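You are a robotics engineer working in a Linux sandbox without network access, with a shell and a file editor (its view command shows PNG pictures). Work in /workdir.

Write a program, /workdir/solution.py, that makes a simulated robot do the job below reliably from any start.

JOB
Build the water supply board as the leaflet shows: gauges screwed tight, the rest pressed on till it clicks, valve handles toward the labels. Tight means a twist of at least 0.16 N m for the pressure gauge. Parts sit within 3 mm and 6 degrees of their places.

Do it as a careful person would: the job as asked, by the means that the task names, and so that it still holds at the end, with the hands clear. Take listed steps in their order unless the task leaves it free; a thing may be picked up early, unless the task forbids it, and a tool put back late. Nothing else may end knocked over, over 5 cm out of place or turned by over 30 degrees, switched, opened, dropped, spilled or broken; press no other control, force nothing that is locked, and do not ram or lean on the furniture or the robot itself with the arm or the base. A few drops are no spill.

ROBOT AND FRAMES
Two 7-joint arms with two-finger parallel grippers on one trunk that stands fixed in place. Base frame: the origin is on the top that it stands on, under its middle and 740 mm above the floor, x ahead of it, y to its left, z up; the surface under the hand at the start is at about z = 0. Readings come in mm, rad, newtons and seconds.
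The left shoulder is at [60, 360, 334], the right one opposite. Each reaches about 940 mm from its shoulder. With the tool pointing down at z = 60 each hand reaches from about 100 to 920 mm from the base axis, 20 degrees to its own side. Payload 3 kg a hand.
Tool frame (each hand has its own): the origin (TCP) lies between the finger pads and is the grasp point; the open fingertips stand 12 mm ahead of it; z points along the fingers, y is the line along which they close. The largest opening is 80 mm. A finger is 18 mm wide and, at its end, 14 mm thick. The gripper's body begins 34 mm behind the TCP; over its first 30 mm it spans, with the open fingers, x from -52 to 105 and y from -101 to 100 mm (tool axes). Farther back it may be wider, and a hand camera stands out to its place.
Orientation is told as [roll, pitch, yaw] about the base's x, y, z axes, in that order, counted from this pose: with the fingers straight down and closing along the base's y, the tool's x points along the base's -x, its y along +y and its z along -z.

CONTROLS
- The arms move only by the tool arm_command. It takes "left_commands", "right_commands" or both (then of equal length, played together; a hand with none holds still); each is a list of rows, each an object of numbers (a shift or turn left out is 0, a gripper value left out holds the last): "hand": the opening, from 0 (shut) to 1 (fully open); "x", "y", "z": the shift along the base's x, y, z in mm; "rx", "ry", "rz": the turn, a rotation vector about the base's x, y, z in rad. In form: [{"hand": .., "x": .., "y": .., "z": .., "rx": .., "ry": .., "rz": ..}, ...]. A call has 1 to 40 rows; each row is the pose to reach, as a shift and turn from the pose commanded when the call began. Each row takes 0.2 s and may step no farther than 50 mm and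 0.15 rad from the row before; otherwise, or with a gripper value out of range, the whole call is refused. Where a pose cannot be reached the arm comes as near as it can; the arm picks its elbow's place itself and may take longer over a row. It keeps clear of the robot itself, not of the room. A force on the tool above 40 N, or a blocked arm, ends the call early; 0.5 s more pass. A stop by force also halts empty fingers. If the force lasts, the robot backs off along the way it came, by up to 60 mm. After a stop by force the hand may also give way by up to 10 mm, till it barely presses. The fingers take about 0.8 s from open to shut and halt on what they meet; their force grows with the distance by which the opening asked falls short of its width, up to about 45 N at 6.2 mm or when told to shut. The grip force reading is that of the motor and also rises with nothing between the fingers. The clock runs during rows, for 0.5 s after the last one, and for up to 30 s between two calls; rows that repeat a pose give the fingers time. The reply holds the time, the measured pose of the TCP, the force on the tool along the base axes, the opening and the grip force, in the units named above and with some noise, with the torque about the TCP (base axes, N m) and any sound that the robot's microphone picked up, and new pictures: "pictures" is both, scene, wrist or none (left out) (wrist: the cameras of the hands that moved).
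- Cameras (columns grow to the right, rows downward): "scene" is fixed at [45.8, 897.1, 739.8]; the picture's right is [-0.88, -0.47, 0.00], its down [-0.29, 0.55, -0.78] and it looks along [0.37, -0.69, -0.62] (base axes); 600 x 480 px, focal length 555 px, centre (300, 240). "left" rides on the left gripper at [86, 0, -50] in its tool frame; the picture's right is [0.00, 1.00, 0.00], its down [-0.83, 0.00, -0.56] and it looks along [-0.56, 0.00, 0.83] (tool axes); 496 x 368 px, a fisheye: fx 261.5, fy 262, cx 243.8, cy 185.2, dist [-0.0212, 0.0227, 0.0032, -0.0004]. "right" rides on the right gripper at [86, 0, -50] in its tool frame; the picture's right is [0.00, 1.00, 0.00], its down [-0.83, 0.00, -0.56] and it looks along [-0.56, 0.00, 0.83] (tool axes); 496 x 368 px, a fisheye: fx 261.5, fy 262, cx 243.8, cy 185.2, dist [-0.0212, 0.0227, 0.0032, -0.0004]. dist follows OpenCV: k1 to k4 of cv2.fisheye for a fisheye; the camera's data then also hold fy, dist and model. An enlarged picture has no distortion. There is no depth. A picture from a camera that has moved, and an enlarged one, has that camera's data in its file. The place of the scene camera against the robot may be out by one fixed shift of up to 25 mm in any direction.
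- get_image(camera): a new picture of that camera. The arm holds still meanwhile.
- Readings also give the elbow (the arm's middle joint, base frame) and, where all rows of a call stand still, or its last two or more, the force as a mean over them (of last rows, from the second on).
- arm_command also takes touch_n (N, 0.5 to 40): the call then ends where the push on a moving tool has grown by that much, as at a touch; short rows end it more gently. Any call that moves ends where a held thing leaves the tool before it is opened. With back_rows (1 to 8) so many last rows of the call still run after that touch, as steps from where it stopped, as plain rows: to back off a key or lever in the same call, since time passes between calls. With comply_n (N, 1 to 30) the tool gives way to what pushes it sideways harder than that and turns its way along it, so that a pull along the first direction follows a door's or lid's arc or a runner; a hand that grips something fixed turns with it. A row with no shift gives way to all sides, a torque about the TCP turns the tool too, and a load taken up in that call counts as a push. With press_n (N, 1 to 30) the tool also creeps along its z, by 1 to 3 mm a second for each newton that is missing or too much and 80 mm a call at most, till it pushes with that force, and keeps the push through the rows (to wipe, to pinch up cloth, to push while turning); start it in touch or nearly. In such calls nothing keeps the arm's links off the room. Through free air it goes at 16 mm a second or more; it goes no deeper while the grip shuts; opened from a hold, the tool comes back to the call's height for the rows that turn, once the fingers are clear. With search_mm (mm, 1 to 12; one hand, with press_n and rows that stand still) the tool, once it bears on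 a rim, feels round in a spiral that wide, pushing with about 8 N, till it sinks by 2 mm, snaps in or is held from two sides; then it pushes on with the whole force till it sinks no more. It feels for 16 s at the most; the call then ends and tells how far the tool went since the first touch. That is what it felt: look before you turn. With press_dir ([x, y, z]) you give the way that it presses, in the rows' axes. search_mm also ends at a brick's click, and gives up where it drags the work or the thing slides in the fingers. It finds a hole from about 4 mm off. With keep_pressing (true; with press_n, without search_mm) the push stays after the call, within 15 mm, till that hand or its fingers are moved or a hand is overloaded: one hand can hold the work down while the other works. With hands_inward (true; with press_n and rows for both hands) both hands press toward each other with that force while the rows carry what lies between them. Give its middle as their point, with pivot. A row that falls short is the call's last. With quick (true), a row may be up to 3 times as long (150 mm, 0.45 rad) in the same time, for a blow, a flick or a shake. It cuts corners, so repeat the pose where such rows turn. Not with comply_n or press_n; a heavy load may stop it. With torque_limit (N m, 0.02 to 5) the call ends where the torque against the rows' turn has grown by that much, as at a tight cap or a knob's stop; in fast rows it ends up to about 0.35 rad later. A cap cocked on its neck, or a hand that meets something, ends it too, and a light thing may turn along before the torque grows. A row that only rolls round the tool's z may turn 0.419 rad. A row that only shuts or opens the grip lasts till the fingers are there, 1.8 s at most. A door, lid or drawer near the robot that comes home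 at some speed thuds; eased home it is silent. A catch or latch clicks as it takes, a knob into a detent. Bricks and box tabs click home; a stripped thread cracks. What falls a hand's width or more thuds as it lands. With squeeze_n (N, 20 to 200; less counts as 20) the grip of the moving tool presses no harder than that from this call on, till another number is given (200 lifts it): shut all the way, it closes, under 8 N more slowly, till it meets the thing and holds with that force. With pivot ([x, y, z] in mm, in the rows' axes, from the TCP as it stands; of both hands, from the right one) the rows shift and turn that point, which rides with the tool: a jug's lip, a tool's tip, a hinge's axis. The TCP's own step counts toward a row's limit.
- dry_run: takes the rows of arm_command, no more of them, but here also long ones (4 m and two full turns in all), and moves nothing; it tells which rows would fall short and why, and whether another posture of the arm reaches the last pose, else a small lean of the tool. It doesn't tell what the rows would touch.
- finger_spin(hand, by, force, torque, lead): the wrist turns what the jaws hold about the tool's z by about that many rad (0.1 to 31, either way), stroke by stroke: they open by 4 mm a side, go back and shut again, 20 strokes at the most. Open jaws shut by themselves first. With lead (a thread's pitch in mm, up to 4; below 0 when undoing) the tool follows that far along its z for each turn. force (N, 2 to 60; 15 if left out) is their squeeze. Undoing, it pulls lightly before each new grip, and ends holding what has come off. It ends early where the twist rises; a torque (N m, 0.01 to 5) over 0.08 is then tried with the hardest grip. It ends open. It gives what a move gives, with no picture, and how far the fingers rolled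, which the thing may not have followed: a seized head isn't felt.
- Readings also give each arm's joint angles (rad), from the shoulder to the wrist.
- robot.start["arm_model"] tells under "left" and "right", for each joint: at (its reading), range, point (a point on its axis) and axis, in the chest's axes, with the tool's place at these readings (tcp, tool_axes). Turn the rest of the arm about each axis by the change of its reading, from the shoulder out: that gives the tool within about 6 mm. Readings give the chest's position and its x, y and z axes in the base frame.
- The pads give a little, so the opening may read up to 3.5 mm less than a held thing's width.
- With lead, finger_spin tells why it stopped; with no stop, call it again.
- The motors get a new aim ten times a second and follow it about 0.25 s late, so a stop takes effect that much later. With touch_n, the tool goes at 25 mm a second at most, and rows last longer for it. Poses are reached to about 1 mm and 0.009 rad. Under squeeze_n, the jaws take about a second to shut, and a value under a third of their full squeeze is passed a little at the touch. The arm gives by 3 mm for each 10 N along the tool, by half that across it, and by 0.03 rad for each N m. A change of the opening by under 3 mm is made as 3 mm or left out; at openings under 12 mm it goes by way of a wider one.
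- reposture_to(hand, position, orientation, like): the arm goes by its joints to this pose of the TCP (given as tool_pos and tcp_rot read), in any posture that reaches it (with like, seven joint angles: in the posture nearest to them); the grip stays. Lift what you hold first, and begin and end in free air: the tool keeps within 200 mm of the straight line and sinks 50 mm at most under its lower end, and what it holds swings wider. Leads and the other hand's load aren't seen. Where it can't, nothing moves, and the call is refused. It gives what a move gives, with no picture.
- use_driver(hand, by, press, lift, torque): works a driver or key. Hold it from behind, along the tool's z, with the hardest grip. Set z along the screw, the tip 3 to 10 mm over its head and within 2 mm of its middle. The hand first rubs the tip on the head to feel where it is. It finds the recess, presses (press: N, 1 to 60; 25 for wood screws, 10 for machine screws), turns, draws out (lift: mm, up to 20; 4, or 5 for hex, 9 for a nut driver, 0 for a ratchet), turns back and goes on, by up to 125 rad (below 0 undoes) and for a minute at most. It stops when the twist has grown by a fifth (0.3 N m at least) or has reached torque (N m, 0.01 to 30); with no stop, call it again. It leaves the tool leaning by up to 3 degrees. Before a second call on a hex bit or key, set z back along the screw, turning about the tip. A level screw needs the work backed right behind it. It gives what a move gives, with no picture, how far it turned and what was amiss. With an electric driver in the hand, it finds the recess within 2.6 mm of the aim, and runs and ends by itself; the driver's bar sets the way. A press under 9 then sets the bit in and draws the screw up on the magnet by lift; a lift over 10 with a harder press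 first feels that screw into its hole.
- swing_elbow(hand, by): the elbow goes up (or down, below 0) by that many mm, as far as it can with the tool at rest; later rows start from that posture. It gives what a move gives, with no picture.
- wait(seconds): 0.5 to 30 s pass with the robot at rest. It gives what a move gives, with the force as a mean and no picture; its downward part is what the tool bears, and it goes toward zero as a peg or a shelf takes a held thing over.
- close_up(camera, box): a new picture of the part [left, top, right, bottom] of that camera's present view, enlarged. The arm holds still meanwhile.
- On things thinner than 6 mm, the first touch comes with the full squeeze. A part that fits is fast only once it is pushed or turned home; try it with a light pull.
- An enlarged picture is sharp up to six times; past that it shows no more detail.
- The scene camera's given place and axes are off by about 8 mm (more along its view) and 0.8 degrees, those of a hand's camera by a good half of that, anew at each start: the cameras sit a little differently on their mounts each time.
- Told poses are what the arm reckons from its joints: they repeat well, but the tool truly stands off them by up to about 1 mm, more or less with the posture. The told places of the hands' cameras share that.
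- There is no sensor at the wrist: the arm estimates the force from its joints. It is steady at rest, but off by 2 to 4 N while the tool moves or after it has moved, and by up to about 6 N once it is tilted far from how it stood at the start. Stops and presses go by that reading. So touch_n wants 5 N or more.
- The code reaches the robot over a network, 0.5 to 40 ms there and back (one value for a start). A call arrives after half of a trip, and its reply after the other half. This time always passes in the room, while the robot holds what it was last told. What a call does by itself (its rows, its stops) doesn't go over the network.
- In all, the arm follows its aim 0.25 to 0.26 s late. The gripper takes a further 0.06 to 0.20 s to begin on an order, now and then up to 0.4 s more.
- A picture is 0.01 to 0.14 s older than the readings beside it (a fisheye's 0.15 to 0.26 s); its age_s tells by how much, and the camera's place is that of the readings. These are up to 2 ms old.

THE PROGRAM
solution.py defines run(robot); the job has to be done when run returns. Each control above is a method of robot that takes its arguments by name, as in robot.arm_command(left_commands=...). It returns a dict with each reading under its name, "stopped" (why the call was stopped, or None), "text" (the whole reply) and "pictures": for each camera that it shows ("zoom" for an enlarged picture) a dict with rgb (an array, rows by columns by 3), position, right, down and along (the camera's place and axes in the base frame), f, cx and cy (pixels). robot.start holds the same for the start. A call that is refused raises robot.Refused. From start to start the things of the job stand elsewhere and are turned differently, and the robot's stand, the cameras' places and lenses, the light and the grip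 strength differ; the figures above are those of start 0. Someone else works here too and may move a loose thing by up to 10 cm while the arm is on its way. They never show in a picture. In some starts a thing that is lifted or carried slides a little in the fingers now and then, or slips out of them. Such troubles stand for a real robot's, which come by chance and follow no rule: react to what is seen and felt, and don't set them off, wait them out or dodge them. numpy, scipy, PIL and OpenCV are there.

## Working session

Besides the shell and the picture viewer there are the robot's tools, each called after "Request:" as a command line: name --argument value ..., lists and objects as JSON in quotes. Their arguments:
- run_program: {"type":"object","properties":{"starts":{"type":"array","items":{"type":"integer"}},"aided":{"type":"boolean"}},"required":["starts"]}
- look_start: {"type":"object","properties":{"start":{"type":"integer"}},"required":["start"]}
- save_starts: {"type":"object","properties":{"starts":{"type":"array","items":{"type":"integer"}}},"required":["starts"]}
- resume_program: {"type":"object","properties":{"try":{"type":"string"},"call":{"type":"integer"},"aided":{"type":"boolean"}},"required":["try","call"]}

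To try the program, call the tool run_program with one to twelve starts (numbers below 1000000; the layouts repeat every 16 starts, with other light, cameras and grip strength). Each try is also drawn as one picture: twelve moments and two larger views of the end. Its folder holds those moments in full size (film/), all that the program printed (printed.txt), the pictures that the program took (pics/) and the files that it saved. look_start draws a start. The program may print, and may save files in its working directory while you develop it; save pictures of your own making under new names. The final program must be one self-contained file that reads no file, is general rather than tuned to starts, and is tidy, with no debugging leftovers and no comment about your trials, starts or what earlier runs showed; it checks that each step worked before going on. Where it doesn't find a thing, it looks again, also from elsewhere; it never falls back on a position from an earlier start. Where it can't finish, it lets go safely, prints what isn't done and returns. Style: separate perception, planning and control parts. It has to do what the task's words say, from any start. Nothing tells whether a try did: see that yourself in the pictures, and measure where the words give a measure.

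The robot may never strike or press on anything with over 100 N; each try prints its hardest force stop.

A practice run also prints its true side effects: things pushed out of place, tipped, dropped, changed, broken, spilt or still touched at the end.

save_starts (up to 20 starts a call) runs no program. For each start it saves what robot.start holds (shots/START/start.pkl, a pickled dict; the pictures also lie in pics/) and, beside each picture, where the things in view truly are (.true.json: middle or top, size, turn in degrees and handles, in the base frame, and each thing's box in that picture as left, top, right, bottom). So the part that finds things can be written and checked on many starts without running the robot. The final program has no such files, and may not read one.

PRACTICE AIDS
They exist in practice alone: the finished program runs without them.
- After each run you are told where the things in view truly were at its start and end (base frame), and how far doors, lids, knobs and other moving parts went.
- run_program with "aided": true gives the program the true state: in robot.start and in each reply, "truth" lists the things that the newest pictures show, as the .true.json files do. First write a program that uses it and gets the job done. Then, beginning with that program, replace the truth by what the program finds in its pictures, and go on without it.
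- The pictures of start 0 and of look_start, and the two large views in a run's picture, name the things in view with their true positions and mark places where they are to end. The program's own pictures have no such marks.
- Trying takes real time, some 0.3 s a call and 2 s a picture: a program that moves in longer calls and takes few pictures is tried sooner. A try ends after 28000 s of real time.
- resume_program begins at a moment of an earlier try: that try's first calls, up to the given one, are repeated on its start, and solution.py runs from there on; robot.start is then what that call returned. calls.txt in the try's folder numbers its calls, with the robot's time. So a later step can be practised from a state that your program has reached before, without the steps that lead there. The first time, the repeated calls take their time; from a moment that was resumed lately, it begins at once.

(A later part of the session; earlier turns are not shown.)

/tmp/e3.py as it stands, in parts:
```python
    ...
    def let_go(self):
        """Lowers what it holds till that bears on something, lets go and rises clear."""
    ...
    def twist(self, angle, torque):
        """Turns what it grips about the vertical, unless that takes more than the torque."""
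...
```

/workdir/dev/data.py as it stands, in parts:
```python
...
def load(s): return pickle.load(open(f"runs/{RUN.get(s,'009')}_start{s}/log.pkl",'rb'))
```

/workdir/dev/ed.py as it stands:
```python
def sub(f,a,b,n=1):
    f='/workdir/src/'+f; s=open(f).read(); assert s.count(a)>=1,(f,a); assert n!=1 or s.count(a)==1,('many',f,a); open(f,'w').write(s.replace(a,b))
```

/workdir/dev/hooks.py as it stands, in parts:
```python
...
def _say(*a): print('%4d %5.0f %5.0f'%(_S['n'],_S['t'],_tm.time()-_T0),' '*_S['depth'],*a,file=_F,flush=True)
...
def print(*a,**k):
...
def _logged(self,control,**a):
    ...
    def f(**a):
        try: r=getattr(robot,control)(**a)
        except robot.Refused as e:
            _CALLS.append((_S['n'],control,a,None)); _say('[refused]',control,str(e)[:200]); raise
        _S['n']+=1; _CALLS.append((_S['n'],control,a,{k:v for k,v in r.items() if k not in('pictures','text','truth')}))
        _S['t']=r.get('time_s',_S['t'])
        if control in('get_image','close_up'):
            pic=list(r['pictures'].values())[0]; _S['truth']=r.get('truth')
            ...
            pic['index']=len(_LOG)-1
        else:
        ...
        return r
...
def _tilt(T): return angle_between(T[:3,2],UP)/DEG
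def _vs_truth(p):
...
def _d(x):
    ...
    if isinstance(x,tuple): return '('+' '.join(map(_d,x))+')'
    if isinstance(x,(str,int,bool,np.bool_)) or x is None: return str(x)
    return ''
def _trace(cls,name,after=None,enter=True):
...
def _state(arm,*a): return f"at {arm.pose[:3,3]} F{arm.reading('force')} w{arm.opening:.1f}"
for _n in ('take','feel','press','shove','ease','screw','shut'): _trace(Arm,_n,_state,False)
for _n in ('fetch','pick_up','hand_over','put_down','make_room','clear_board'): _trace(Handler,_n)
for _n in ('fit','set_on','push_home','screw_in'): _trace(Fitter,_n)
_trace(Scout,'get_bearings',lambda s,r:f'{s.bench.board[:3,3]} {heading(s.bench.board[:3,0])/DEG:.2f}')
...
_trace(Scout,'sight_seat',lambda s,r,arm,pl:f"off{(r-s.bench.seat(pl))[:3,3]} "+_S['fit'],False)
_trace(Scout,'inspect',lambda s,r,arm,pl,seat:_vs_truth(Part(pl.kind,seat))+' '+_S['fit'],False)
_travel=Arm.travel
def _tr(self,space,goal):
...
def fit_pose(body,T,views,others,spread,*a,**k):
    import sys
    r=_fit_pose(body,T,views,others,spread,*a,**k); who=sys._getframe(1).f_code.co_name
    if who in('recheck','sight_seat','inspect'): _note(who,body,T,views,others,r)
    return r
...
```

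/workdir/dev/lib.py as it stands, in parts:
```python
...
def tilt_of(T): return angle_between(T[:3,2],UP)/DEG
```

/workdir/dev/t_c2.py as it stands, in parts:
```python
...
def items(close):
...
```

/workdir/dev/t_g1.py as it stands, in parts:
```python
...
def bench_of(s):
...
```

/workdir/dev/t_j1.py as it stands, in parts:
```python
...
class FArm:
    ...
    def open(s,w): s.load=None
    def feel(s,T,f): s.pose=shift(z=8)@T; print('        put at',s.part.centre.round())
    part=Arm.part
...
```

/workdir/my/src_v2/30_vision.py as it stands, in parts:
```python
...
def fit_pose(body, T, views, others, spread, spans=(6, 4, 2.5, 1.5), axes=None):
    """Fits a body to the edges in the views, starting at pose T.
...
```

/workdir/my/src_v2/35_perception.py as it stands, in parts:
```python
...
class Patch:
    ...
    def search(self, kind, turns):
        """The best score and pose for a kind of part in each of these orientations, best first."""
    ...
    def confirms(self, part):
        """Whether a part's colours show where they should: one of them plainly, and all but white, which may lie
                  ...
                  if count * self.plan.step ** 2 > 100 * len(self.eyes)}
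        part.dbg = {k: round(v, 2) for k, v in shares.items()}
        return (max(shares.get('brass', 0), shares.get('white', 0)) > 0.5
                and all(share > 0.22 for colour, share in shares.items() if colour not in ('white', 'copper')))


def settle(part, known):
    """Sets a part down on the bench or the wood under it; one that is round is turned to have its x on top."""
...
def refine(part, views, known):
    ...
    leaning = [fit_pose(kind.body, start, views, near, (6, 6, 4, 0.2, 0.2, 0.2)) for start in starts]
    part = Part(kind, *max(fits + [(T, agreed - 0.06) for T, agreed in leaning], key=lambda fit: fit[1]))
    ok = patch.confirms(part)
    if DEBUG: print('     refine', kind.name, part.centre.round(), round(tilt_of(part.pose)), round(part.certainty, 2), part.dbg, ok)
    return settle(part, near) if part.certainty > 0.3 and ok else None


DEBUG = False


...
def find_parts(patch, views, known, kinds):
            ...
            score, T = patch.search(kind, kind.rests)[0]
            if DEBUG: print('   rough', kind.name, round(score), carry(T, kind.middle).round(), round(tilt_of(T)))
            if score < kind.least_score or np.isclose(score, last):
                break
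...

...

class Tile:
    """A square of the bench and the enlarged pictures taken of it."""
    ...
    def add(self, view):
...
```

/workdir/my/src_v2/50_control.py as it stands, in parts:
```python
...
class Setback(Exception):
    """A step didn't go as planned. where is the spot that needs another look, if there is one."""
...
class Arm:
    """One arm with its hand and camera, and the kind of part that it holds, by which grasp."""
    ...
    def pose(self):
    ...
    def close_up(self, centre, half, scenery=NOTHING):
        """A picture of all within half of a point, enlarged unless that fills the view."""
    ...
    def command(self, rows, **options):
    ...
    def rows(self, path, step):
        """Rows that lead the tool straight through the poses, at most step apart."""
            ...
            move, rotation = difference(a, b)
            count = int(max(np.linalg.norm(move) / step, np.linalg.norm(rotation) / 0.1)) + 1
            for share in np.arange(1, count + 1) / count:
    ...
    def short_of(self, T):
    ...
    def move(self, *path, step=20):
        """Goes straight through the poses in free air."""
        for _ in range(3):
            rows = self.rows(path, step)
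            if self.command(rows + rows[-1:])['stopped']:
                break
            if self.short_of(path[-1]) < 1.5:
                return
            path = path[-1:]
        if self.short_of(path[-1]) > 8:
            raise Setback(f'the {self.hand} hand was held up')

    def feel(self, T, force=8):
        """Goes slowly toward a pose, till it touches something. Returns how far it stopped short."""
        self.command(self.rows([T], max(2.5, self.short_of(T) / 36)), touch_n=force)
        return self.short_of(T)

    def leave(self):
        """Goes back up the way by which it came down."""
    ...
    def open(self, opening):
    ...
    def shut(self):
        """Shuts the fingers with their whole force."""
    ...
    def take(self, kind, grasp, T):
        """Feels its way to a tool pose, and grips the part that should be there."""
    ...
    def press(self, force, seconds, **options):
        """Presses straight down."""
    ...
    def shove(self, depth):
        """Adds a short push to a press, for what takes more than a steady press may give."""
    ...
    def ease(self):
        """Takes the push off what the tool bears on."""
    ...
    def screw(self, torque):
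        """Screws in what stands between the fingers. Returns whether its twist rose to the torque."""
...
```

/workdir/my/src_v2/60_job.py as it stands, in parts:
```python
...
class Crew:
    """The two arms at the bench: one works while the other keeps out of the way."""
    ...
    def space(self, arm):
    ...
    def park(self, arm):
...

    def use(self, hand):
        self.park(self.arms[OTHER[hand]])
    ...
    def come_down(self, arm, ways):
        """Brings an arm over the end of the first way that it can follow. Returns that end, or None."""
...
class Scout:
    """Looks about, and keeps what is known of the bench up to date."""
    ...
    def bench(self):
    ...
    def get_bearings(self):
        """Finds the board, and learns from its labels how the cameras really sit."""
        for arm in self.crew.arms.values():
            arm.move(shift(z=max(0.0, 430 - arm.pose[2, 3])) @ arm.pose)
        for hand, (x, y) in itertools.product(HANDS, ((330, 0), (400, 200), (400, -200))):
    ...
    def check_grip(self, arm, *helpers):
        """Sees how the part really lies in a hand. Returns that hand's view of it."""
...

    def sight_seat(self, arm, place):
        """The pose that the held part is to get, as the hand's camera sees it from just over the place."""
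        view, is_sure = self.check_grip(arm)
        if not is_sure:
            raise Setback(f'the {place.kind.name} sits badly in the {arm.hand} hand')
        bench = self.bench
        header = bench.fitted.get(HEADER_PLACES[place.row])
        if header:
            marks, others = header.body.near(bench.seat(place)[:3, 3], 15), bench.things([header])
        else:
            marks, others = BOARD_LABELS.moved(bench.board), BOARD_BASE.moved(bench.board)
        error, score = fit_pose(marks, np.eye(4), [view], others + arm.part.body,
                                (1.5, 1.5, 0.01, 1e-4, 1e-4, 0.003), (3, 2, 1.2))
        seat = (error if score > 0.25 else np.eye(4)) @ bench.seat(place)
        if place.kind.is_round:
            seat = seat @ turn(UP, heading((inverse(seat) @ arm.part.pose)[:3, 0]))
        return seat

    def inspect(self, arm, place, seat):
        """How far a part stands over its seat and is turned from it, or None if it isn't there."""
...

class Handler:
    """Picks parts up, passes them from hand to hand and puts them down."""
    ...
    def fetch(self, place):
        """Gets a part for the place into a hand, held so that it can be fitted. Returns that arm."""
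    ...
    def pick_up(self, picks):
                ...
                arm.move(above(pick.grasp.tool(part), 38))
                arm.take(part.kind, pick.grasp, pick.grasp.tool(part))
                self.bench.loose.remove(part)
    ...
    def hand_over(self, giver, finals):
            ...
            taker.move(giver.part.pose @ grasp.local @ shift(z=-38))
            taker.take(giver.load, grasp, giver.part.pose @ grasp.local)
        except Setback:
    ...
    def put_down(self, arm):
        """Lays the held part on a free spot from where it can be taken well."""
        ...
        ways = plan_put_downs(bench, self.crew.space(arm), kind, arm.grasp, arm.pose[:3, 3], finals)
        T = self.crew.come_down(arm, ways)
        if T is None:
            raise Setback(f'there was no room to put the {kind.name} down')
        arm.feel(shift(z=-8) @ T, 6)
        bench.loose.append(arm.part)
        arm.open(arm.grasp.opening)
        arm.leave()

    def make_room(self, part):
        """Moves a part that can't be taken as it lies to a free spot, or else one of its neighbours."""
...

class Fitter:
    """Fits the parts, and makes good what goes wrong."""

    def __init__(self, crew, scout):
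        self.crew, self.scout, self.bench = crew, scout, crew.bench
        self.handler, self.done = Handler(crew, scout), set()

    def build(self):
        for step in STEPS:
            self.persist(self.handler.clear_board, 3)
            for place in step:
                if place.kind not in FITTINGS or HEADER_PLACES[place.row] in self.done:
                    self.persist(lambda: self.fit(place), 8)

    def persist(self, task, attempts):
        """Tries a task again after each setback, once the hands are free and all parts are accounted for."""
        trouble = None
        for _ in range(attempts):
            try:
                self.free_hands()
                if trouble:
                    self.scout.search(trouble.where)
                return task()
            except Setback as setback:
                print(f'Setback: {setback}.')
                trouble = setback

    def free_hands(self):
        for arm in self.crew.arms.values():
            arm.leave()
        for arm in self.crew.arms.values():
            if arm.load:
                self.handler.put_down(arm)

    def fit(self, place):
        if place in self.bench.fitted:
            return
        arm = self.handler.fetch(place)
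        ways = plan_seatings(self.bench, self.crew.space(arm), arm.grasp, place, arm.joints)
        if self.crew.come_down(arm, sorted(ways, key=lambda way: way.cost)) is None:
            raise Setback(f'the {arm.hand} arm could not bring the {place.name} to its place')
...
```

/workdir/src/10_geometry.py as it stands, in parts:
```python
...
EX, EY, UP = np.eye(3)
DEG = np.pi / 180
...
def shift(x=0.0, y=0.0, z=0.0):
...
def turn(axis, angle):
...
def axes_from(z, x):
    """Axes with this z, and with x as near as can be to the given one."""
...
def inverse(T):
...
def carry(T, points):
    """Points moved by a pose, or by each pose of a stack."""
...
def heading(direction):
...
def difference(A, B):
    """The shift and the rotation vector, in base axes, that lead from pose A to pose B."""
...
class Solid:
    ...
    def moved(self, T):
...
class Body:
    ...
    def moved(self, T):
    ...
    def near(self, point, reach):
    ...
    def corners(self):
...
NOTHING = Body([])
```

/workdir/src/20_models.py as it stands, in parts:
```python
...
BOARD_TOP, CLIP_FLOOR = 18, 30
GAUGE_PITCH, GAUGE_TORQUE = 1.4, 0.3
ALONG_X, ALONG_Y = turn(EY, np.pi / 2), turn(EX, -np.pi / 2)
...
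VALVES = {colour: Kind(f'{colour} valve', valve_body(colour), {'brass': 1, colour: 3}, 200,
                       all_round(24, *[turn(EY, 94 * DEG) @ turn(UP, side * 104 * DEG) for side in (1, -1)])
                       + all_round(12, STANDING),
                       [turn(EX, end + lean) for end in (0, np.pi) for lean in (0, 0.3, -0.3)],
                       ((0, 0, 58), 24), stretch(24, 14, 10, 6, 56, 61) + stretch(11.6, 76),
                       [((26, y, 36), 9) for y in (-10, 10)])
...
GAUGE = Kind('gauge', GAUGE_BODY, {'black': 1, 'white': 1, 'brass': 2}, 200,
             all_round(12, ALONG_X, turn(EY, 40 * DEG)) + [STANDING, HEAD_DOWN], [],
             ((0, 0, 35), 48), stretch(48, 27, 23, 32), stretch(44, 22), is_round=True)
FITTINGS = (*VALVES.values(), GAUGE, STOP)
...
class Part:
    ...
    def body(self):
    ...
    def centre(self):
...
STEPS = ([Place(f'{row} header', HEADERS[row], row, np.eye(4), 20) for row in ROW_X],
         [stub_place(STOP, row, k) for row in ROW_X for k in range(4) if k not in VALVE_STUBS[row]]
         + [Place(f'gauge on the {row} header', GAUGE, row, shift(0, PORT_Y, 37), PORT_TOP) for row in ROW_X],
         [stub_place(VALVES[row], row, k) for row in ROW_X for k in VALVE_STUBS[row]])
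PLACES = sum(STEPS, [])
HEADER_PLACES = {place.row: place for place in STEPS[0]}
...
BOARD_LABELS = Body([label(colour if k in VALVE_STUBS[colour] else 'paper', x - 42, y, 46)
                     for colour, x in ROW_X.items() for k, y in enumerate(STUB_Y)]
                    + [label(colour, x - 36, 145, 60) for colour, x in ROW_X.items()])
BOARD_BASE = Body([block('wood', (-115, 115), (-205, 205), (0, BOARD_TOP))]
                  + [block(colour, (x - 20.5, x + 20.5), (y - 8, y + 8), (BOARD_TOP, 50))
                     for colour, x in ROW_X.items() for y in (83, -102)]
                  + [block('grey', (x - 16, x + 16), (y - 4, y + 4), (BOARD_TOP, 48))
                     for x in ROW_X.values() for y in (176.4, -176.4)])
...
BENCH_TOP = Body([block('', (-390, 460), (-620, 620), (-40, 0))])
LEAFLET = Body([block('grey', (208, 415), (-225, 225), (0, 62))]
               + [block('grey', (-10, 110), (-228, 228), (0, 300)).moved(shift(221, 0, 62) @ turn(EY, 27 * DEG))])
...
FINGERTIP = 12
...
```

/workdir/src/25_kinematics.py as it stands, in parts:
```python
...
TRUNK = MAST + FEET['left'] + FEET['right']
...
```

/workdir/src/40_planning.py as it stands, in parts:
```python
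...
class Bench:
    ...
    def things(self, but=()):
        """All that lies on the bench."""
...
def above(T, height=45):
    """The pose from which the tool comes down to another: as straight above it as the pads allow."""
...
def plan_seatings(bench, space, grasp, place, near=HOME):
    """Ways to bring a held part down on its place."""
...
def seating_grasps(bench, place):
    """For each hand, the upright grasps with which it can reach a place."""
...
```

```bash
cd /workdir; cat >> dev/ed.py <<'E'
def between(f,a,b,new):
    p='/workdir/src/'+f; s=open(p).read(); assert s.count(a)==1,(f,a,s.count(a)); i=s.index(a); j=s.index(b,i) if b else len(s); open(p,'w').write(s[:i]+new+s[j:])
E
cat > /tmp/e4.py <<'E'
exec(open('/workdir/dev/ed.py').read())
C='50_control.py'
between(C,'    def twist(self, angle, torque):',None,'''    def twist(self, angle, torque):
        """Turns slowly about the vertical, unless that takes more than the torque."""
        T = self.pose
        T[:3] = np.c_[turn(UP, angle)[:3, :3] @ T[:3, :3], T[:3, 3]]
        self.command(self.rows([T], 4), torque_limit=torque)
''')
sub(C,"np.linalg.norm(rotation) / 0.1)) + 1","200 * np.linalg.norm(rotation)) / step) + 1")
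sub(C,"int(max(np.linalg.norm(move) / step, ","int(max(np.linalg.norm(move), ")
sub(C,"self.rows([T], max(2.5, self.short_of(T) / 36))","self.rows([T], max(2.5, self.short_of(T) / 36), swivel=0.1)") if 0 else None
sub(C,'''    def leave(self):''','''    def rise_to(self, height):
        self.move(shift(z=height - self.pose[2, 3]) @ self.pose)

    def leave(self):''')
J='60_job.py'
sub(J,"arm.move(shift(z=max(0.0, 430 - arm.pose[2, 3])) @ arm.pose)","arm.rise_to(max(430, arm.pose[2, 3]))")
between(J,'    def sight_seat(self, arm, place):','class Handler:','''    def sight_seat(self, arm, place):
        """The pose that the held part is to get, as the hand's camera sees it from just over the place."""
        view, is_sure = self.check_grip(arm)
        if not is_sure:
            raise Setback(f'the {place.kind.name} sits badly in the {arm.hand} hand')
        seat = find_seat(self.bench, place, view, arm.part.body)
        return seat @ turn(UP, heading((inverse(seat) @ arm.part.pose)[:3, 0])) if place.kind.is_round else seat

    def inspect(self, arm, place):
        """The pose of a place as the hand's camera sees it, and that of the part on it or None."""
        part = self.bench.fitted[place]
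        view = arm.close_up(part.centre, part.kind.radius + 25)
        seat = find_seat(self.bench, place, view)
        T, score = fit_pose(part.kind.body, seat, [view], self.bench.things([part]).near(part.centre, 200),
                            (0.4, 0.4, 5, 1e-4, 1e-4, 1e-4 if part.kind.is_round else 0.2), (8, 5, 3, 2, 1.2))
        return seat, T if score > 0.22 else None


''')
sub(J,"arm.take(part.kind, pick.grasp, pick.grasp.tool(part))","arm.take(part, pick.grasp)")
sub(J,"taker.take(giver.load, grasp, giver.part.pose @ grasp.local)","taker.take(giver.part, grasp)")
sub(J,'''        T = self.crew.come_down(arm, ways)
        if T is None:
            raise Setback(f'there was no room to put the {kind.name} down')
        arm.feel(shift(z=-8) @ T, 6)
        bench.loose.append(arm.part)
        arm.open(arm.grasp.opening)
        arm.leave()
''','''        for _ in range(3):
            T = self.crew.come_down(arm, ways)
            if T is None:
                break
            if any(arm.feel(shift(z=-8) @ T, force) < 15 for force in (7, 10)):
                bench.loose.append(arm.part)
                arm.open(arm.grasp.opening)
                return arm.leave()
            arm.leave()
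        raise Setback(f'there was no room to put the {kind.name} down')
''')
between(J,'class Fitter:',None,'''class Fitter:
    """Fits the parts, and makes good what goes wrong."""

    def __init__(self, crew, scout):
        self.crew, self.scout, self.bench = crew, scout, crew.bench
        self.handler, self.fast, self.done = Handler(crew, scout), set(), set()
        self.old_clicks = 0

    def build(self):
        for step in STEPS:
            self.persist(self.handler.clear_board, 3)
            for place in step:
                if place.kind not in FITTINGS or HEADER_PLACES[place.row] in self.done:
                    self.persist(lambda: self.fit(place), 8)

    def persist(self, task, attempts):
        """Tries a task again after each setback, once the hands are free and all parts are accounted for."""
        trouble = None
        for _ in range(attempts):
            try:
                self.free_hands()
                if trouble:
                    self.scout.search(trouble.where)
                return task()
            except Setback as setback:
                print(f'Setback: {setback}.')
                trouble = setback

    def free_hands(self):
        for arm in self.crew.arms.values():
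            arm.leave()
        for arm in self.crew.arms.values():
            if arm.load:
                self.handler.put_down(arm)

    def has_clicked(self):
        return self.crew.rig.clicks > self.old_clicks

    def fit(self, place):
        """Puts a part on its place, unless one is there, and works on it till it is seen to be right."""
        arm = self.come_back(place) if place in self.bench.fitted else self.put_on(place)
        for _ in range(4):
            seat, found = self.scout.inspect(arm, place)
            if place.kind is not GAUGE and self.has_clicked():
                self.fast.add(place)
            if found is None and place not in self.fast:
                del self.bench.fitted[place]
                raise Setback(f'the {place.name} did not stay in its place', seat[:3, 3])
            askew = 0.0 if found is None else difference(seat, found)[1][2]
            if abs(askew) > 3.5 * DEG and place.kind in VALVES.values():
                self.straighten(arm, place, seat, askew)
            elif place in self.fast:
                self.done.add(place)
                return arm.leave()
            elif place.kind is GAUGE:
                self.screw_in(arm, place, found)
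            else:
                self.push_home(arm, place, seat)
            arm.rise_to(carry(seat, place.kind.upright[0])[2] + 45)
        raise Setback(f'the {place.name} is not yet as it should be')

    def come_over(self, arm, grasp, place):
        ways = plan_seatings(self.bench, self.crew.space(arm), grasp, place, arm.joints)
        return self.crew.come_down(arm, sorted(ways, key=lambda way: way.cost)) is not None

    def come_back(self, place):
        """Brings an empty hand over a part that is on its place. Returns that arm."""
        for hand, grasps in seating_grasps(self.bench, place).items():
            if grasps:
                arm = self.crew.use(hand)
                arm.grasp = max(grasps, key=lambda grasp: grasp.merit)
                arm.open(arm.grasp.opening)
                if self.come_over(arm, arm.grasp, place):
                    return arm
        raise Setback(f'no arm could get back to the {place.name}')

    def put_on(self, place):
        """Fetches a part, presses it on its place as far as the grip allows and lets go. Returns the arm."""
        arm = self.handler.fetch(place)
        if not self.come_over(arm, arm.grasp, place):
            raise Setback(f'the {arm.hand} arm could not bring the {place.name} to its place')
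        self.old_clicks = self.crew.rig.clicks
        for _ in range(3):
            seat = self.line_up(arm, place)
            T = seat @ arm.grasp.local
            if self.enter_port(arm, T) if place.kind is GAUGE else self.slide_on(arm, place, T):
                break
            arm.rise_to(T[2, 3] + 45)
        else:
            raise Setback(f'the {place.name} would not go on')
        if not self.has_clicked():
            arm.press(8 if place.kind is GAUGE else 22, 2)
        self.bench.fitted[place] = Part(place.kind, self.bench.seat(place))
        arm.ease()
        arm.open(arm.grasp.opening)
        arm.rise_to(T[2, 3] + 45)
        return arm

    def line_up(self, arm, place):
        """Brings the held part just over its place. Returns its seat."""
        for _ in range(3):
            seat = self.scout.sight_seat(arm, place)
            move, rotation = difference(above(seat @ arm.grasp.local), arm.pose)
            arm.move(above(seat @ arm.grasp.local))
            if np.linalg.norm(move) < 3 and np.linalg.norm(rotation) < 2 * DEG:
                break
        return seat

    def slide_on(self, arm, place, T):
        """Lowers the held part toward the tool pose at which it is home. Returns whether it came near that."""
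        depth = place.rim - place.seat[2, 3]
        arm.move(shift(z=depth + 8) @ T)
        arm.feel(shift(z=-2) @ T)
        if arm.pose[2, 3] - T[2, 3] > depth - 6:
            arm.press(12, 1, search_mm=5)
            arm.ease()
            arm.feel(shift(z=T[2, 3] - 2 - arm.pose[2, 3]) @ arm.pose)
        return arm.pose[2, 3] - T[2, 3] < 7 or self.has_clicked()

    def enter_port(self, arm, T):
        """Touches a port's rim with the held gauge, and then lowers it in. Returns whether it went below the rim."""
        beside = T @ shift(y=5)
        arm.move(shift(z=16) @ beside)
        arm.feel(beside)
        rim = arm.pose[2, 3]
        arm.rise_to(rim + 3)
        arm.move(shift(z=rim + 3 - T[2, 3]) @ T)
        arm.feel(T)
        if arm.pose[2, 3] > rim - 2:
            arm.press(10, 1, search_mm=5)
            arm.ease()
        return arm.pose[2, 3] < rim - 2

    def push_home(self, arm, place, seat):
        """Presses on a part with the fingertips, harder each time, till it clicks."""
        kind = place.kind
        top = pose(carry(seat, (*kind.upright[0][:2], kind.height + FINGERTIP)), arm.pose[:3, :3])
        arm.move(shift(z=10) @ top)
        arm.shut()
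        arm.feel(shift(z=-3) @ top)
        for depth in (0, 3, 5, 7, 9):
            if not self.has_clicked():
                arm.press(30, 2)
                if depth:
                    arm.shove(depth)
                arm.ease()
        arm.move(shift(z=10) @ top)
        arm.open(arm.grasp.opening)

    def grip_on_place(self, arm, place, T):
        """Grips the part that stands at this pose from straight above."""
        part = Part(place.kind, T)
        tool = pose(carry(T, arm.grasp.point), axes_from(-UP, arm.pose[:3, 0]))
        arm.move(shift(z=30) @ tool)
        arm.take(part, replace(arm.grasp, local=inverse(T) @ tool, width=place.kind.upright[1]))
        arm.load = None

    def straighten(self, arm, place, seat, askew):
        self.grip_on_place(arm, place, seat)
        arm.twist(-askew, 0.4)
        arm.open(arm.grasp.opening)

    def screw_in(self, arm, place, T):
        """Screws a gauge that stands in its port tight. One that binds too early is taken out again."""
        self.grip_on_place(arm, place, T)
        arm.press(8, 1.6)
        turned, is_tight = arm.screw(30, GAUGE_TORQUE)
        self.turned[place] = self.turned.get(place, 0) + turned
        if is_tight and self.turned[place] > GAUGE_TURNS:
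            self.fast.add(place)
        elif is_tight:
            arm.screw(-self.turned.pop(place) - 2 * np.pi, 2 * GAUGE_TORQUE)
            arm.shut()
            arm.load = GAUGE
            del self.bench.fitted[place]
            raise Setback(f'the {place.name} bound before it was home')
        arm.open(arm.grasp.opening)


def run(robot):
    done = set()
    crew = Crew(robot)
    try:
        scout = Scout(crew)
        scout.get_bearings()
        scout.search()
        fitter = Fitter(crew, scout)
        done = fitter.done
        fitter.build()
        fitter.persist(crew.rest, 3)
        for arm in crew.arms.values():
            if arm.load:
                arm.let_go()
    except Setback as setback:
        print(f'Gave up: {setback}.')
    left = [place.name for place in PLACES if place not in done]
    print(f'Not done: {", ".join(left)}.' if left else 'The water supply board is built.')
''')
sub(J,"        self.old_clicks = 0\n","        self.old_clicks, self.turned = 0, {}\n")
sub(J,'''    def use(self, hand):''','''    def rest(self):
        for arm in self.arms.values():
            self.park(arm)

    def use(self, hand):''')
sub('20_models.py',"GAUGE_PITCH, GAUGE_TORQUE = 1.4, 0.3","GAUGE_PITCH, GAUGE_TORQUE, GAUGE_TURNS = 1.4, 0.3, 12.0")
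sub('35_perception.py','''class Tile:''','''def find_seat(bench, place, view, held=NOTHING):
    """The pose of a place as one view shows it: by the header that it is on, or else by the board's labels."""
    header = bench.fitted.get(HEADER_PLACES[place.row]) if place.kind in FITTINGS else None
    if header:
        marks, others = header.body.near(bench.seat(place)[:3, 3], 15), bench.things([header])
    else:
        marks = BOARD_LABELS.moved(bench.board)
        others = sum((part.body for part in bench.fitted.values()), BOARD_BASE.moved(bench.board))
    error, score = fit_pose(marks, np.eye(4), [view], others + held, (1.5, 1.5, 0.01, 1e-4, 1e-4, 0.003), (3, 2, 1.2))
    return (error if score > 0.25 else np.eye(4)) @ bench.seat(place)


class Tile:''')
P='35_perception.py'
sub(P,"        part.dbg = {k: round(v, 2) for k, v in shares.items()}\n","")
sub(P,'''    part = Part(kind, *max(fits + [(T, agreed - 0.06) for T, agreed in leaning], key=lambda fit: fit[1]))
    ok = patch.confirms(part)
    if DEBUG: print('     refine', kind.name, part.centre.round(), round(tilt_of(part.pose)), round(part.certainty, 2), part.dbg, ok)
    return settle(part, near) if part.certainty > 0.3 and ok else None


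DEBUG = False
''','''    doubt = 0.06 if kind in FITTINGS else 0.15
    part = Part(kind, *max(fits + [(T, agreed - doubt) for T, agreed in leaning], key=lambda fit: fit[1]))
    return settle(part, near) if part.certainty > 0.3 and patch.confirms(part) else None
''')
sub(P,"            if DEBUG: print('   rough', kind.name, round(score), carry(T, kind.middle).round(), round(tilt_of(T)))\n","")
E
python /tmp/e4.py; grep -n "def rows" -A12 src/50_control.py
```

```text
100:    def rows(self, path, step):
101-        """Rows that lead the tool straight through the poses, at most step apart."""
102-        start, rows = self.pose, []
103-        for a, b in zip([start, *path], path):
104-            move, rotation = difference(a, b)
105-            count = int(max(np.linalg.norm(move), 200 * np.linalg.norm(rotation)) / step) + 1
106-            for share in np.arange(1, count + 1) / count:
107-                T = pose(share * move + a[:3, 3]) @ turn(rotation, share) @ pose(axes=a[:3, :3])
108-                values = np.concatenate(difference(start, T)).tolist()
109-                rows.append(dict(zip(('x', 'y', 'z', 'rx', 'ry', 'rz'), values)))
110-        return rows
111-
112-    def can_follow(self, path):
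```

```bash
cd /workdir; awk '$1>=345 && $1<=349' runs/026_start4/log.txt | cut -c1-330; grep -c "changed by as much" runs/026_start4/log.txt; grep "arm_command\]" runs/026_start4/log.txt | grep -v "changed by as much\|heard: snap\|it sank" | cut -c1-260 | head -20
```

```text
 346   432   406      [dry_run] every row is in reach: 
 348   437   411       [arm_command] stopped: stopped in row 14 (right hand): the force on the tool changed by as much as was asked; the commanded pose now lies on the row's li
 348   437   411      feel right [ 266.3 -571.6   41.6]t3 6 = 24.96 at [ 266.4 -571.1   66.5] F[-0.1 -0.9  0.1] w15.4
26
 577   765   705     [arm_command] stopped: stopped in row 2 (right hand): the force on the tool passed its limit at 40 N (the readings are from after the stop); the commande
```

```bash
cd /workdir; cat > /tmp/e5.py <<'E'
exec(open('/workdir/dev/ed.py').read())
J='60_job.py'
between(J,'''        for _ in range(3):
            T = self.crew.come_down(arm, ways)''','    def make_room(self, part):','''        T = self.crew.come_down(arm, ways)
        if T is None:
            raise Setback(f'there was no room to put the {kind.name} down')
        if arm.feel(shift(z=-8) @ T) > 13:
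            arm.feel(shift(z=-8) @ T, 12)
        bench.loose.append(arm.part)
        arm.open(arm.grasp.opening)
        arm.leave()

''')
between(J,'''        self.old_clicks = self.crew.rig.clicks
''','    def line_up(self, arm, place):','''        self.old_clicks = self.crew.rig.clicks
        try:
            self.set_on(arm, place)
            if not self.has_clicked():
                arm.press(8 if place.kind is GAUGE else 22, 2)
            arm.ease()
            arm.open(arm.grasp.opening)
        finally:
            if not arm.load:
                self.bench.fitted[place] = Part(place.kind, self.bench.seat(place))
        arm.rise_to(arm.way.poses[1][2, 3])
        return arm

    def set_on(self, arm, place):
        for _ in range(3):
            T = self.line_up(arm, place)
            if self.enter_port(arm, T) if place.kind is GAUGE else self.slide_on(arm, place, T):
                return
            arm.move(above(T))
        raise Setback(f'the {place.name} would not go on')

''')
sub(J,'''        """Brings the held part just over its place. Returns its seat."""
        for _ in range(3):
            seat = self.scout.sight_seat(arm, place)
            move, rotation = difference(above(seat @ arm.grasp.local), arm.pose)
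            arm.move(above(seat @ arm.grasp.local))
            if np.linalg.norm(move) < 3 and np.linalg.norm(rotation) < 2 * DEG:
                break
        return seat
''','''        """Brings the held part just over its place. Returns the tool pose at which it will be home."""
        for _ in range(3):
            T = self.scout.sight_seat(arm, place) @ arm.grasp.local
            move, rotation = difference(above(T), arm.pose)
            arm.move(above(T))
            if np.linalg.norm(move) < 3 and np.linalg.norm(rotation) < 2 * DEG:
                break
        return T
''')
sub(J,"            arm.move(above(T))\n        raise Setback(f'the {place.name} would not go on')","            arm.rise_to(T[2, 3] + 45)\n        raise Setback(f'the {place.name} would not go on')")
sub(J,"            arm.rise_to(carry(seat, place.kind.upright[0])[2] + 45)\n","            arm.rise_to(arm.way.poses[1][2, 3])\n")
sub(J,'''        """Lowers the held part toward the tool pose at which it is home. Returns whether it came near that."""''','''        """Lowers the held part toward the tool pose T. Returns whether it came near that."""''')
E
python /tmp/e5.py
python - <<'E'
s=open('/workdir/dev/hooks.py').read()
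s=s.replace("for _n in ('take','feel','press','shove','ease','screw','shut')","for _n in ('take','feel','press','shove','ease','screw','shut','twist','let_go')")
s=s.replace("for _n in ('fit','set_on','push_home','screw_in')","for _n in ('fit','set_on','push_home','screw_in','straighten','come_back')")
s=s.replace("_trace(Scout,'inspect',lambda s,r,arm,pl,seat:_vs_truth(Part(pl.kind,seat))+' '+_S['fit'],False)","_trace(Scout,'inspect',lambda s,r,arm,pl:_vs_truth(Part(pl.kind,r[0]))+' '+_S['fit'],False)")
s=s.replace("if who in('recheck','sight_seat','inspect')","if who in('recheck','find_seat','inspect')")
s=s.replace("""tilt {_tilt(p.pose):.0f}/{t['tilt']}\"""","""tilt {_tilt(p.pose):.0f}/{t['tilt']}"+(f" turn {t.get('turn')}" if p.kind in VALVES.values() and t['tilt']<20 else '')""")
s=s.replace("    if isinstance(x,(str,int","    if isinstance(x,list) and x and isinstance(x[0],float): return str(np.array(x))\n    if isinstance(x,(str,int")
s=s.replace("            _CALLS.append((_S['n'],control,a,None)); _say('[refused]',control,str(e)[:200]); raise","            _CALLS.append((_S['n'],control,a,None)); _say('[refused]',control,str(e)[:200],np.round(a.get('like',[]),2).tolist()); raise")
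s=s.replace("_travel=Arm.travel","""_swing=Arm.swing
def _sw(self,a,b):
    r=_swing(self,a,b)
    if not r and _CALLS[-1][3] is not None: _say('swing left its line',self.hand,self.joints,a,b)
    return r
Arm.swing=_sw
_travel=Arm.travel""")
open('/workdir/dev/hooks.py','w').write(s)
s=open('/workdir/dev/t_j1.py').read()
s=s.replace("def feel(s,T,f): s.pose=shift(z=8)@T; print('        put at',s.part.centre.round())","def feel(s,T,f=8): s.pose=shift(z=8)@T; print('        put at',s.part.centre.round()); return 8")
open('/workdir/dev/t_j1.py','w').write(s)
E
python - <<'E'
import pickle
D=pickle.load(open('/workdir/runs/026_start4/job.pkl','rb'))
t=[e for e in D['log'] if e['truth']][-1]['truth']; print(t[0])
for e in D['log'][-40:]:
    for x in e['truth'] or []:
        if 'valve' in x['name'] and x['tilt']<3 and abs(x['centre'][2]-111)<1.5: print(x['centre'],x.get('turn'),end='; ')
E
export OMP_NUM_THREADS=1 OPENBLAS_NUM_THREADS=1; (python dev/t_j1.py 0 2 7 9 10 12 14 1 > my/ga.txt 2>&1 &) ; (python dev/t_j1.py 8 11 13 15 3 4 5 6 > my/gb.txt 2>&1 &) ; sleep 420; cat my/ga.txt my/gb.txt | cut -c1-130
```

```text
{'name': 'cold water header', 'centre': [274.0, -105.0, 62.0], 'size': [344.0, 28.0, 64.0], 'yaw': -90.0, 'tilt': 0, 'foot_top_z': [30.0, 94.0]}
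[378.0, -57.0, 111.0] None; [378.0, -57.0, 111.0] None; [378.0, -57.0, 111.0] None; [378.0, -57.0, 111.0] None; [378.0, -57.0, 111.0] None; [378.0, -57.0, 111.0] None; [378.0, -57.0, 111.0] None; [378.0, -177.0, 111.0] None; [378.0, -57.0, 111.0] None; [378.0, -177.0, 111.0] None; [378.0, -57.0, 111.0] None; [378.0, -177.0, 111.0] None; [378.0, -57.0, 111.0] None; [378.0, -177.0, 111.0] None; [378.0, -57.0, 111.0] None; [378.0, -177.0, 111.0] None; [378.0, -57.0, 111.0] None; [378.0, -177.0, 111.0] None; [378.0, -57.0, 111.0] None; [378.0, -177.0, 111.0] None; [378.0, -57.0, 111.0] None; [266.0, -57.0, 111.0] None; [378.0, -177.0, 111.0] None; [378.0, -57.0, 111.0] None; [266.0, -57.0, 111.0] None; [378.0, -177.0, 111.0] None; [378.0, -57.0, 111.0] None; [266.0, -57.0, 111.0] None; [378.0, -177.0, 111.0] None; [378.0, -57.0, 111.0] None; [266.0, -57.0, 111.0] None; [378.0, -177.0, 111.0] None; [378.0, -57.0, 111.0] None; [266.0, -57.0, 111.0] None; [378.0, -177.0, 111.0] None; [378.0, -57.0, 111.0] None; [266.0, -57.0, 111.0] None; [378.0, -177.0, 111.0] None; [378.0, -57.0, 111.0] None; [266.0, -57.0, 111.0] None; [378.0, -177.0, 111.0] None; [378.0, -57.0, 111.0] None; [266.0, -177.0, 111.0] None; [266.0, -57.0, 111.0] None; [378.0, -177.0, 111.0] None; [378.0, -57.0, 111.0] None; [266.0, -177.0, 111.0] None; [266.0, -57.0, 111.0] None; [378.0, -177.0, 111.0] None; [378.0, -57.0, 111.0] None; [266.0, -177.0, 111.0] None; [266.0, -57.0, 111.0] None; [378.0, -177.0, 111.0] None; [378.0, -57.0, 111.0] None; [266.0, -177.0, 111.0] None; [266.0, -57.0, 111.0] None; [378.0, -177.0, 111.0] None; [378.0, -57.0, 111.0] None; [266.0, -177.0, 111.0] None; [266.0, -57.0, 111.0] None; [378.0, -177.0, 111.0] None; [378.0, -57.0, 111.0] None; [266.0, -177.0, 111.0] None; [266.0, -57.0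, 111.0] None; [378.0, -177.0, 111.0] None; [378.0, -57.0, 111.0] None; [266.0, -177.0, 111.0] None; [266.0, -57.0, 111.0] None; [378.0, -177.0, 111.0] None; [378.0, -57.0, 111.0] None; [266.0, -177.0, 111.0] None; [266.0, -57.0, 111.0] None; [378.0, -177.0, 111.0] None; [378.0, -57.0, 111.0] None; [266.0, -177.0, 111.0] None; [266.0, -57.0, 111.0] None; [378.0, -177.0, 111.0] None; [378.0, -57.0, 111.0] None; [266.0, -177.0, 111.0] None; [266.0, -57.0, 111.0] None; [378.0, -177.0, 111.0] None; [378.0, -57.0, 111.0] None; [266.0, -177.0, 111.0] None; [266.0, -57.0, 111.0] None; [378.0, -177.0, 111.0] None; [378.0, -57.0, 111.0] None; [266.0, -177.0, 111.0] None; [266.0, -57.0, 111.0] None; [378.0, -177.0, 111.0] None; [378.0, -57.0, 111.0] None; [266.0, -177.0, 111.0] None; [266.0, -57.0, 111.0] None; [378.0, -177.0, 111.0] None; [378.0, -57.0, 111.0] None; [266.0, -177.0, 111.0] None; [266.0, -57.0, 111.0] None; [378.0, -177.0, 111.0] None; [378.0, -57.0, 111.0] None; [266.0, -177.0, 111.0] None; [266.0, -57.0, 111.0] None; [378.0, -177.0, 111.0] None; [378.0, -57.0, 111.0] None; [266.0, -177.0, 111.0] None; [266.0, -57.0, 111.0] None; [378.0, -177.0, 111.0] None; [378.0, -57.0, 111.0] None; [266.0, -177.0, 111.0] None; [266.0, -57.0, 111.0] None; [378.0, -177.0, 111.0] None; [378.0, -57.0, 111.0] None; [266.0, -177.0, 111.0] None; [266.0, -57.0, 111.0] None; [378.0, -177.0, 111.0] None; [378.0, -57.0, 111.0] None; [266.0, -177.0, 111.0] None; [266.0, -236.0, 111.0] None; [266.0, -57.0, 111.0] None; [378.0, -177.0, 111.0] None; [378.0, -57.0, 111.0] None; start 0 [330.  -5.]
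     pick gauge [475   3] l UP w48+12 at[0, 0, 35] tilt0 m21.8
        put at [632. 499.  23.]
     pick end stop [523 184] r side w31+12 at[5, -1, 16] tilt47 m4.0 SKEW
        put at [ 409. -509.   13.]
     pick red header [ 363 -288] l UP w16+12 at[0, -12, 49] tilt0 m21.8
  red header left cost 2.7 t 36
     pick blue header [ 452 -402] r UP w16+12 at[0, -12, 49] tilt0 m21.8
  blue header right cost 2.7 t 37
     pick end stop [292 280] r side w24+12 at[7, 0, 5] tilt15 m6.5
  end stop on stub 2 of the red header left cost 2.7 t 46
     pick end stop [ 409 -509] r side w24+12 at[5, -5, 5] tilt15 m9.1
  end stop on stub 4 of the red header left cost 2.4 t 49
     pick end stop [297 505] l side w24+12 at[7, 0, 5] tilt15 m9.3
  end stop on stub 2 of the blue header right cost 3.3 t 52
     pick gauge [632 499] l UP w48+12 at[0, 0, 35] tilt0 m21.8
  gauge on the red header left cost 2.6 t 57
     pick gauge [604 272] l side w48+12 at[-1, 2, 30] tilt30 m9.8
        put at [632. 499.  23.]
     pick gauge [632 499] l UP w48+12 at[0, 0, 35] tilt0 m21.8
  gauge on the blue header left cost 4.4 t 70
     pick red valve [336 355] r side w24+12 at[4, 6, 6] tilt13 m7.7
  red valve on stub 1 of the red header left cost 2.9 t 80
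     pick red valve [656 355] l side w24+12 at[1, 3, 14] tilt4 m11.0
  red valve on stub 3 of the red header right cost 2.5 t 83
     pick blue valve [199 203] r side w9+12 at[33, 17, 36] tilt31 m-0.1 SKEW e[90, 0, 65]
  blue valve on stub 1 of the blue header left cost 3.0 t 99
     pick blue valve [235 275] r side w24+12 at[-2, 7, 6] tilt11 m8.2 e[90, 0, 65]
  blue valve on stub 3 of the blue header left cost 3.4 t 104
     pick blue valve [487 562] l side w24+12 at[1, -3, 14] tilt4 m11.0
  blue valve on stub 4 of the blue header right cost 4.3 t 107
start 0 done 12 t 107
start 2 [ 280. -155.]
     pick end stop [454   5] l side w31+12 at[9, 4, 16] tilt19 m4.6 SKEW
        put at [625. 304.  12.]
     pick red header [ 228 -474] r side w16+12 at[0, -11, 49] tilt15 m10.5 e[90, 0, 65]
        put at [ -40. -705.   32.]
     pick red header [ -40 -705] r UP w16+12 at[0, -12, 49] tilt0 m21.8
  red header right cost 4.6 t 41
start 8 [330.  45.]
     pick red valve [476 107] l side w24+12 at[0, 3, 5] tilt5 m10.2
        put at [632. 504.  15.]
     pick end stop [517 216] r side w31+12 at[10, 2, 16] tilt42 m6.1 SKEW
        put at [ 498. -459.   12.]
     pick red header [ 327 -197] l UP w16+12 at[0, -12, 49] tilt0 m21.8
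  red header left cost 2.4 t 88
     pick blue header [ 533 -351] r UP w16+12 at[0, -12, 49] tilt0 m21.8
  blue header right cost 2.4 t 89
     pick end stop [ 498 -459] r side w24+12 at[5, 5, 5] tilt15 m9.0
  end stop on stub 2 of the red header left cost 2.3 t 127
     pick end stop [118 170] l side w31+7 at[7, -1, 16] tilt8 m5.4 e[90, 0, 65]
        put at [ 409. -276.   12.]
     pick end stop [ 409 -276] l side w24+12 at[9, -2, 4] tilt17 m6.9
  end stop on stub 4 of the red header right cost 2.4 t 177
     pick end stop [614 363] l side w31+12 at[4, 0, 16] tilt0 m8.0
        put at [720. 412.  12.]
     pick end stop [720 412] l side w24+12 at[7, 0, 9] tilt15 m9.0 SKEW
  end stop on stub 2 of the blue header right cost 2.6 t 231
     pick gauge [312 529] l UP w48+12 at[0, 0, 35] tilt0 m21.8
  gauge on the red header left cost 4.2 t 236
     pick gauge [464  -8] r side w48+12 at[0, -2, 39] tilt15 m7.9
        put at [ 454. -367.   22.]
     pick gauge [ 454 -367] r UP w48+12 at[0, 0, 35] tilt0 m21.8
  gauge on the blue header right cost 2.2 t 247
     pick red valve [479 537] l side w24+12 at[1, 3, 14] tilt4 m11.0
  red valve on stub 1 of the red header right cost 2.4 t 256
     pick red valve [632 504] l side w24+12 at[1, 3, 14] tilt4 m11.0
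  red valve on stub 3 of the red header right cost 2.5 t 260
     pick blue valve [184 191] r side w9+12 at[27, 17, 36] tilt8 m6.1 SKEW e[0, -90, 65]
  blue valve on stub 1 of the blue header left cost 3.6 t 274
     pick blue valve [328 296] r side w24+12 at[2, 7, 12] tilt19 m7.5
  blue valve on stub 3 of the blue header left cost 3.4 t 282
     pick blue valve [234 313] r side w24+12 at[0, 10, 11] tilt11 m7.2
  blue valve on stub 4 of the blue header left cost 5.4 t 287
start 8 done 12 t 287
start 11 [329.  -5.]
     pick gauge [480  -9] r UP w48+12 at[0, 0, 35] tilt0 m21.0
        put at [ 673. -419.   22.]
     pick red header [ 369 -276] l UP w16+12 at[0, -12, 49] tilt0 m21.8
  red header left cost 2.6 t 29
     pick blue header [ 395 -411] r UP w16+12 at[0, -12, 49] tilt0 m21.8
  blue header right cost 3.0 t 29
     pick end stop [454 432] l side w24+12 at[9, -2, 4] tilt25 m5.7 SKEW
  end stop on stub 2 of the red header right cost 2.8 t 64
     pick end stop [366 458] l side w24+12 at[2, 0, 5] tilt5 m11.1
  end stop on stub 4 of the red header right cost 3.0 t 75
```

```bash
cd /workdir; sed -i "s/t.get('turn')/t.get('yaw')/" dev/hooks.py; tail -n +32 my/ga.txt | cut -c1-130; tail -n +42 my/gb.txt | cut -c1-130; pkill -f t_j1; cat > dev/t_m1.py <<'E'
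# map of a layout
import sys; argv=sys.argv; __name__='x'
exec(open('/workdir/dev/t_g1.py').read())
def draw(bench,size=620):
    im=np.full((size*3//4,size,3),90,np.uint8); k=size/1400; c=bench.board[:2,3]
    def px(P): return np.stack([size/2-(P[:,1]-c[1])*k,size*3/8-(P[:,0]-c[0]-40)*k],1)
    col=dict(wood=(190,160,120),brass=(220,180,40),red=(220,40,40),blue=(40,80,220),copper=(200,110,60),black=(10,10,10),white=(250,250,250),grey=(160,160,160),paper=(240,240,240))
    for s in sorted((BENCH_TOP.moved(bench.board)+bench.things()+LEAFLET.moved(bench.board)+TRUNK).solids,key=lambda s:s.corners[:,2].max()):
        cv2.fillConvexPoly(im,(cv2.convexHull(px(s.corners).astype(np.float32))*16).astype(np.int32),col.get(s.colour,(50,60,70)),cv2.LINE_AA,4)
    return im
if len(argv)>1 and argv[0].endswith('t_m1.py'):
    ims=[draw(bench_of(int(s))) for s in argv[1:]]; ims+=[ims[0]*0]*(len(ims)%2)
    cv2.imwrite('my/m0.png',np.vstack([np.hstack(ims[i:i+2]) for i in range(0,len(ims),2)])[...,::-1])
E
python dev/t_m1.py 2 11 8 7
```

```text
start 0 done 12 t 107
start 2 [ 280. -155.]
     pick end stop [454   5] l side w31+12 at[9, 4, 16] tilt19 m4.6 SKEW
        put at [625. 304.  12.]
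     pick red header [ 228 -474] r side w16+12 at[0, -11, 49] tilt15 m10.5 e[90, 0, 65]
        put at [ -40. -705.   32.]
     pick red header [ -40 -705] r UP w16+12 at[0, -12, 49] tilt0 m21.8
  red header right cost 4.6 t 41
     pick blue header [ 395 -411] r UP w16+12 at[0, -12, 49] tilt0 m21.8
  blue header right cost 3.0 t 29
     pick end stop [454 432] l side w24+12 at[9, -2, 4] tilt25 m5.7 SKEW
  end stop on stub 2 of the red header right cost 2.8 t 64
     pick end stop [366 458] l side w24+12 at[2, 0, 5] tilt5 m11.1
  end stop on stub 4 of the red header right cost 3.0 t 75
```

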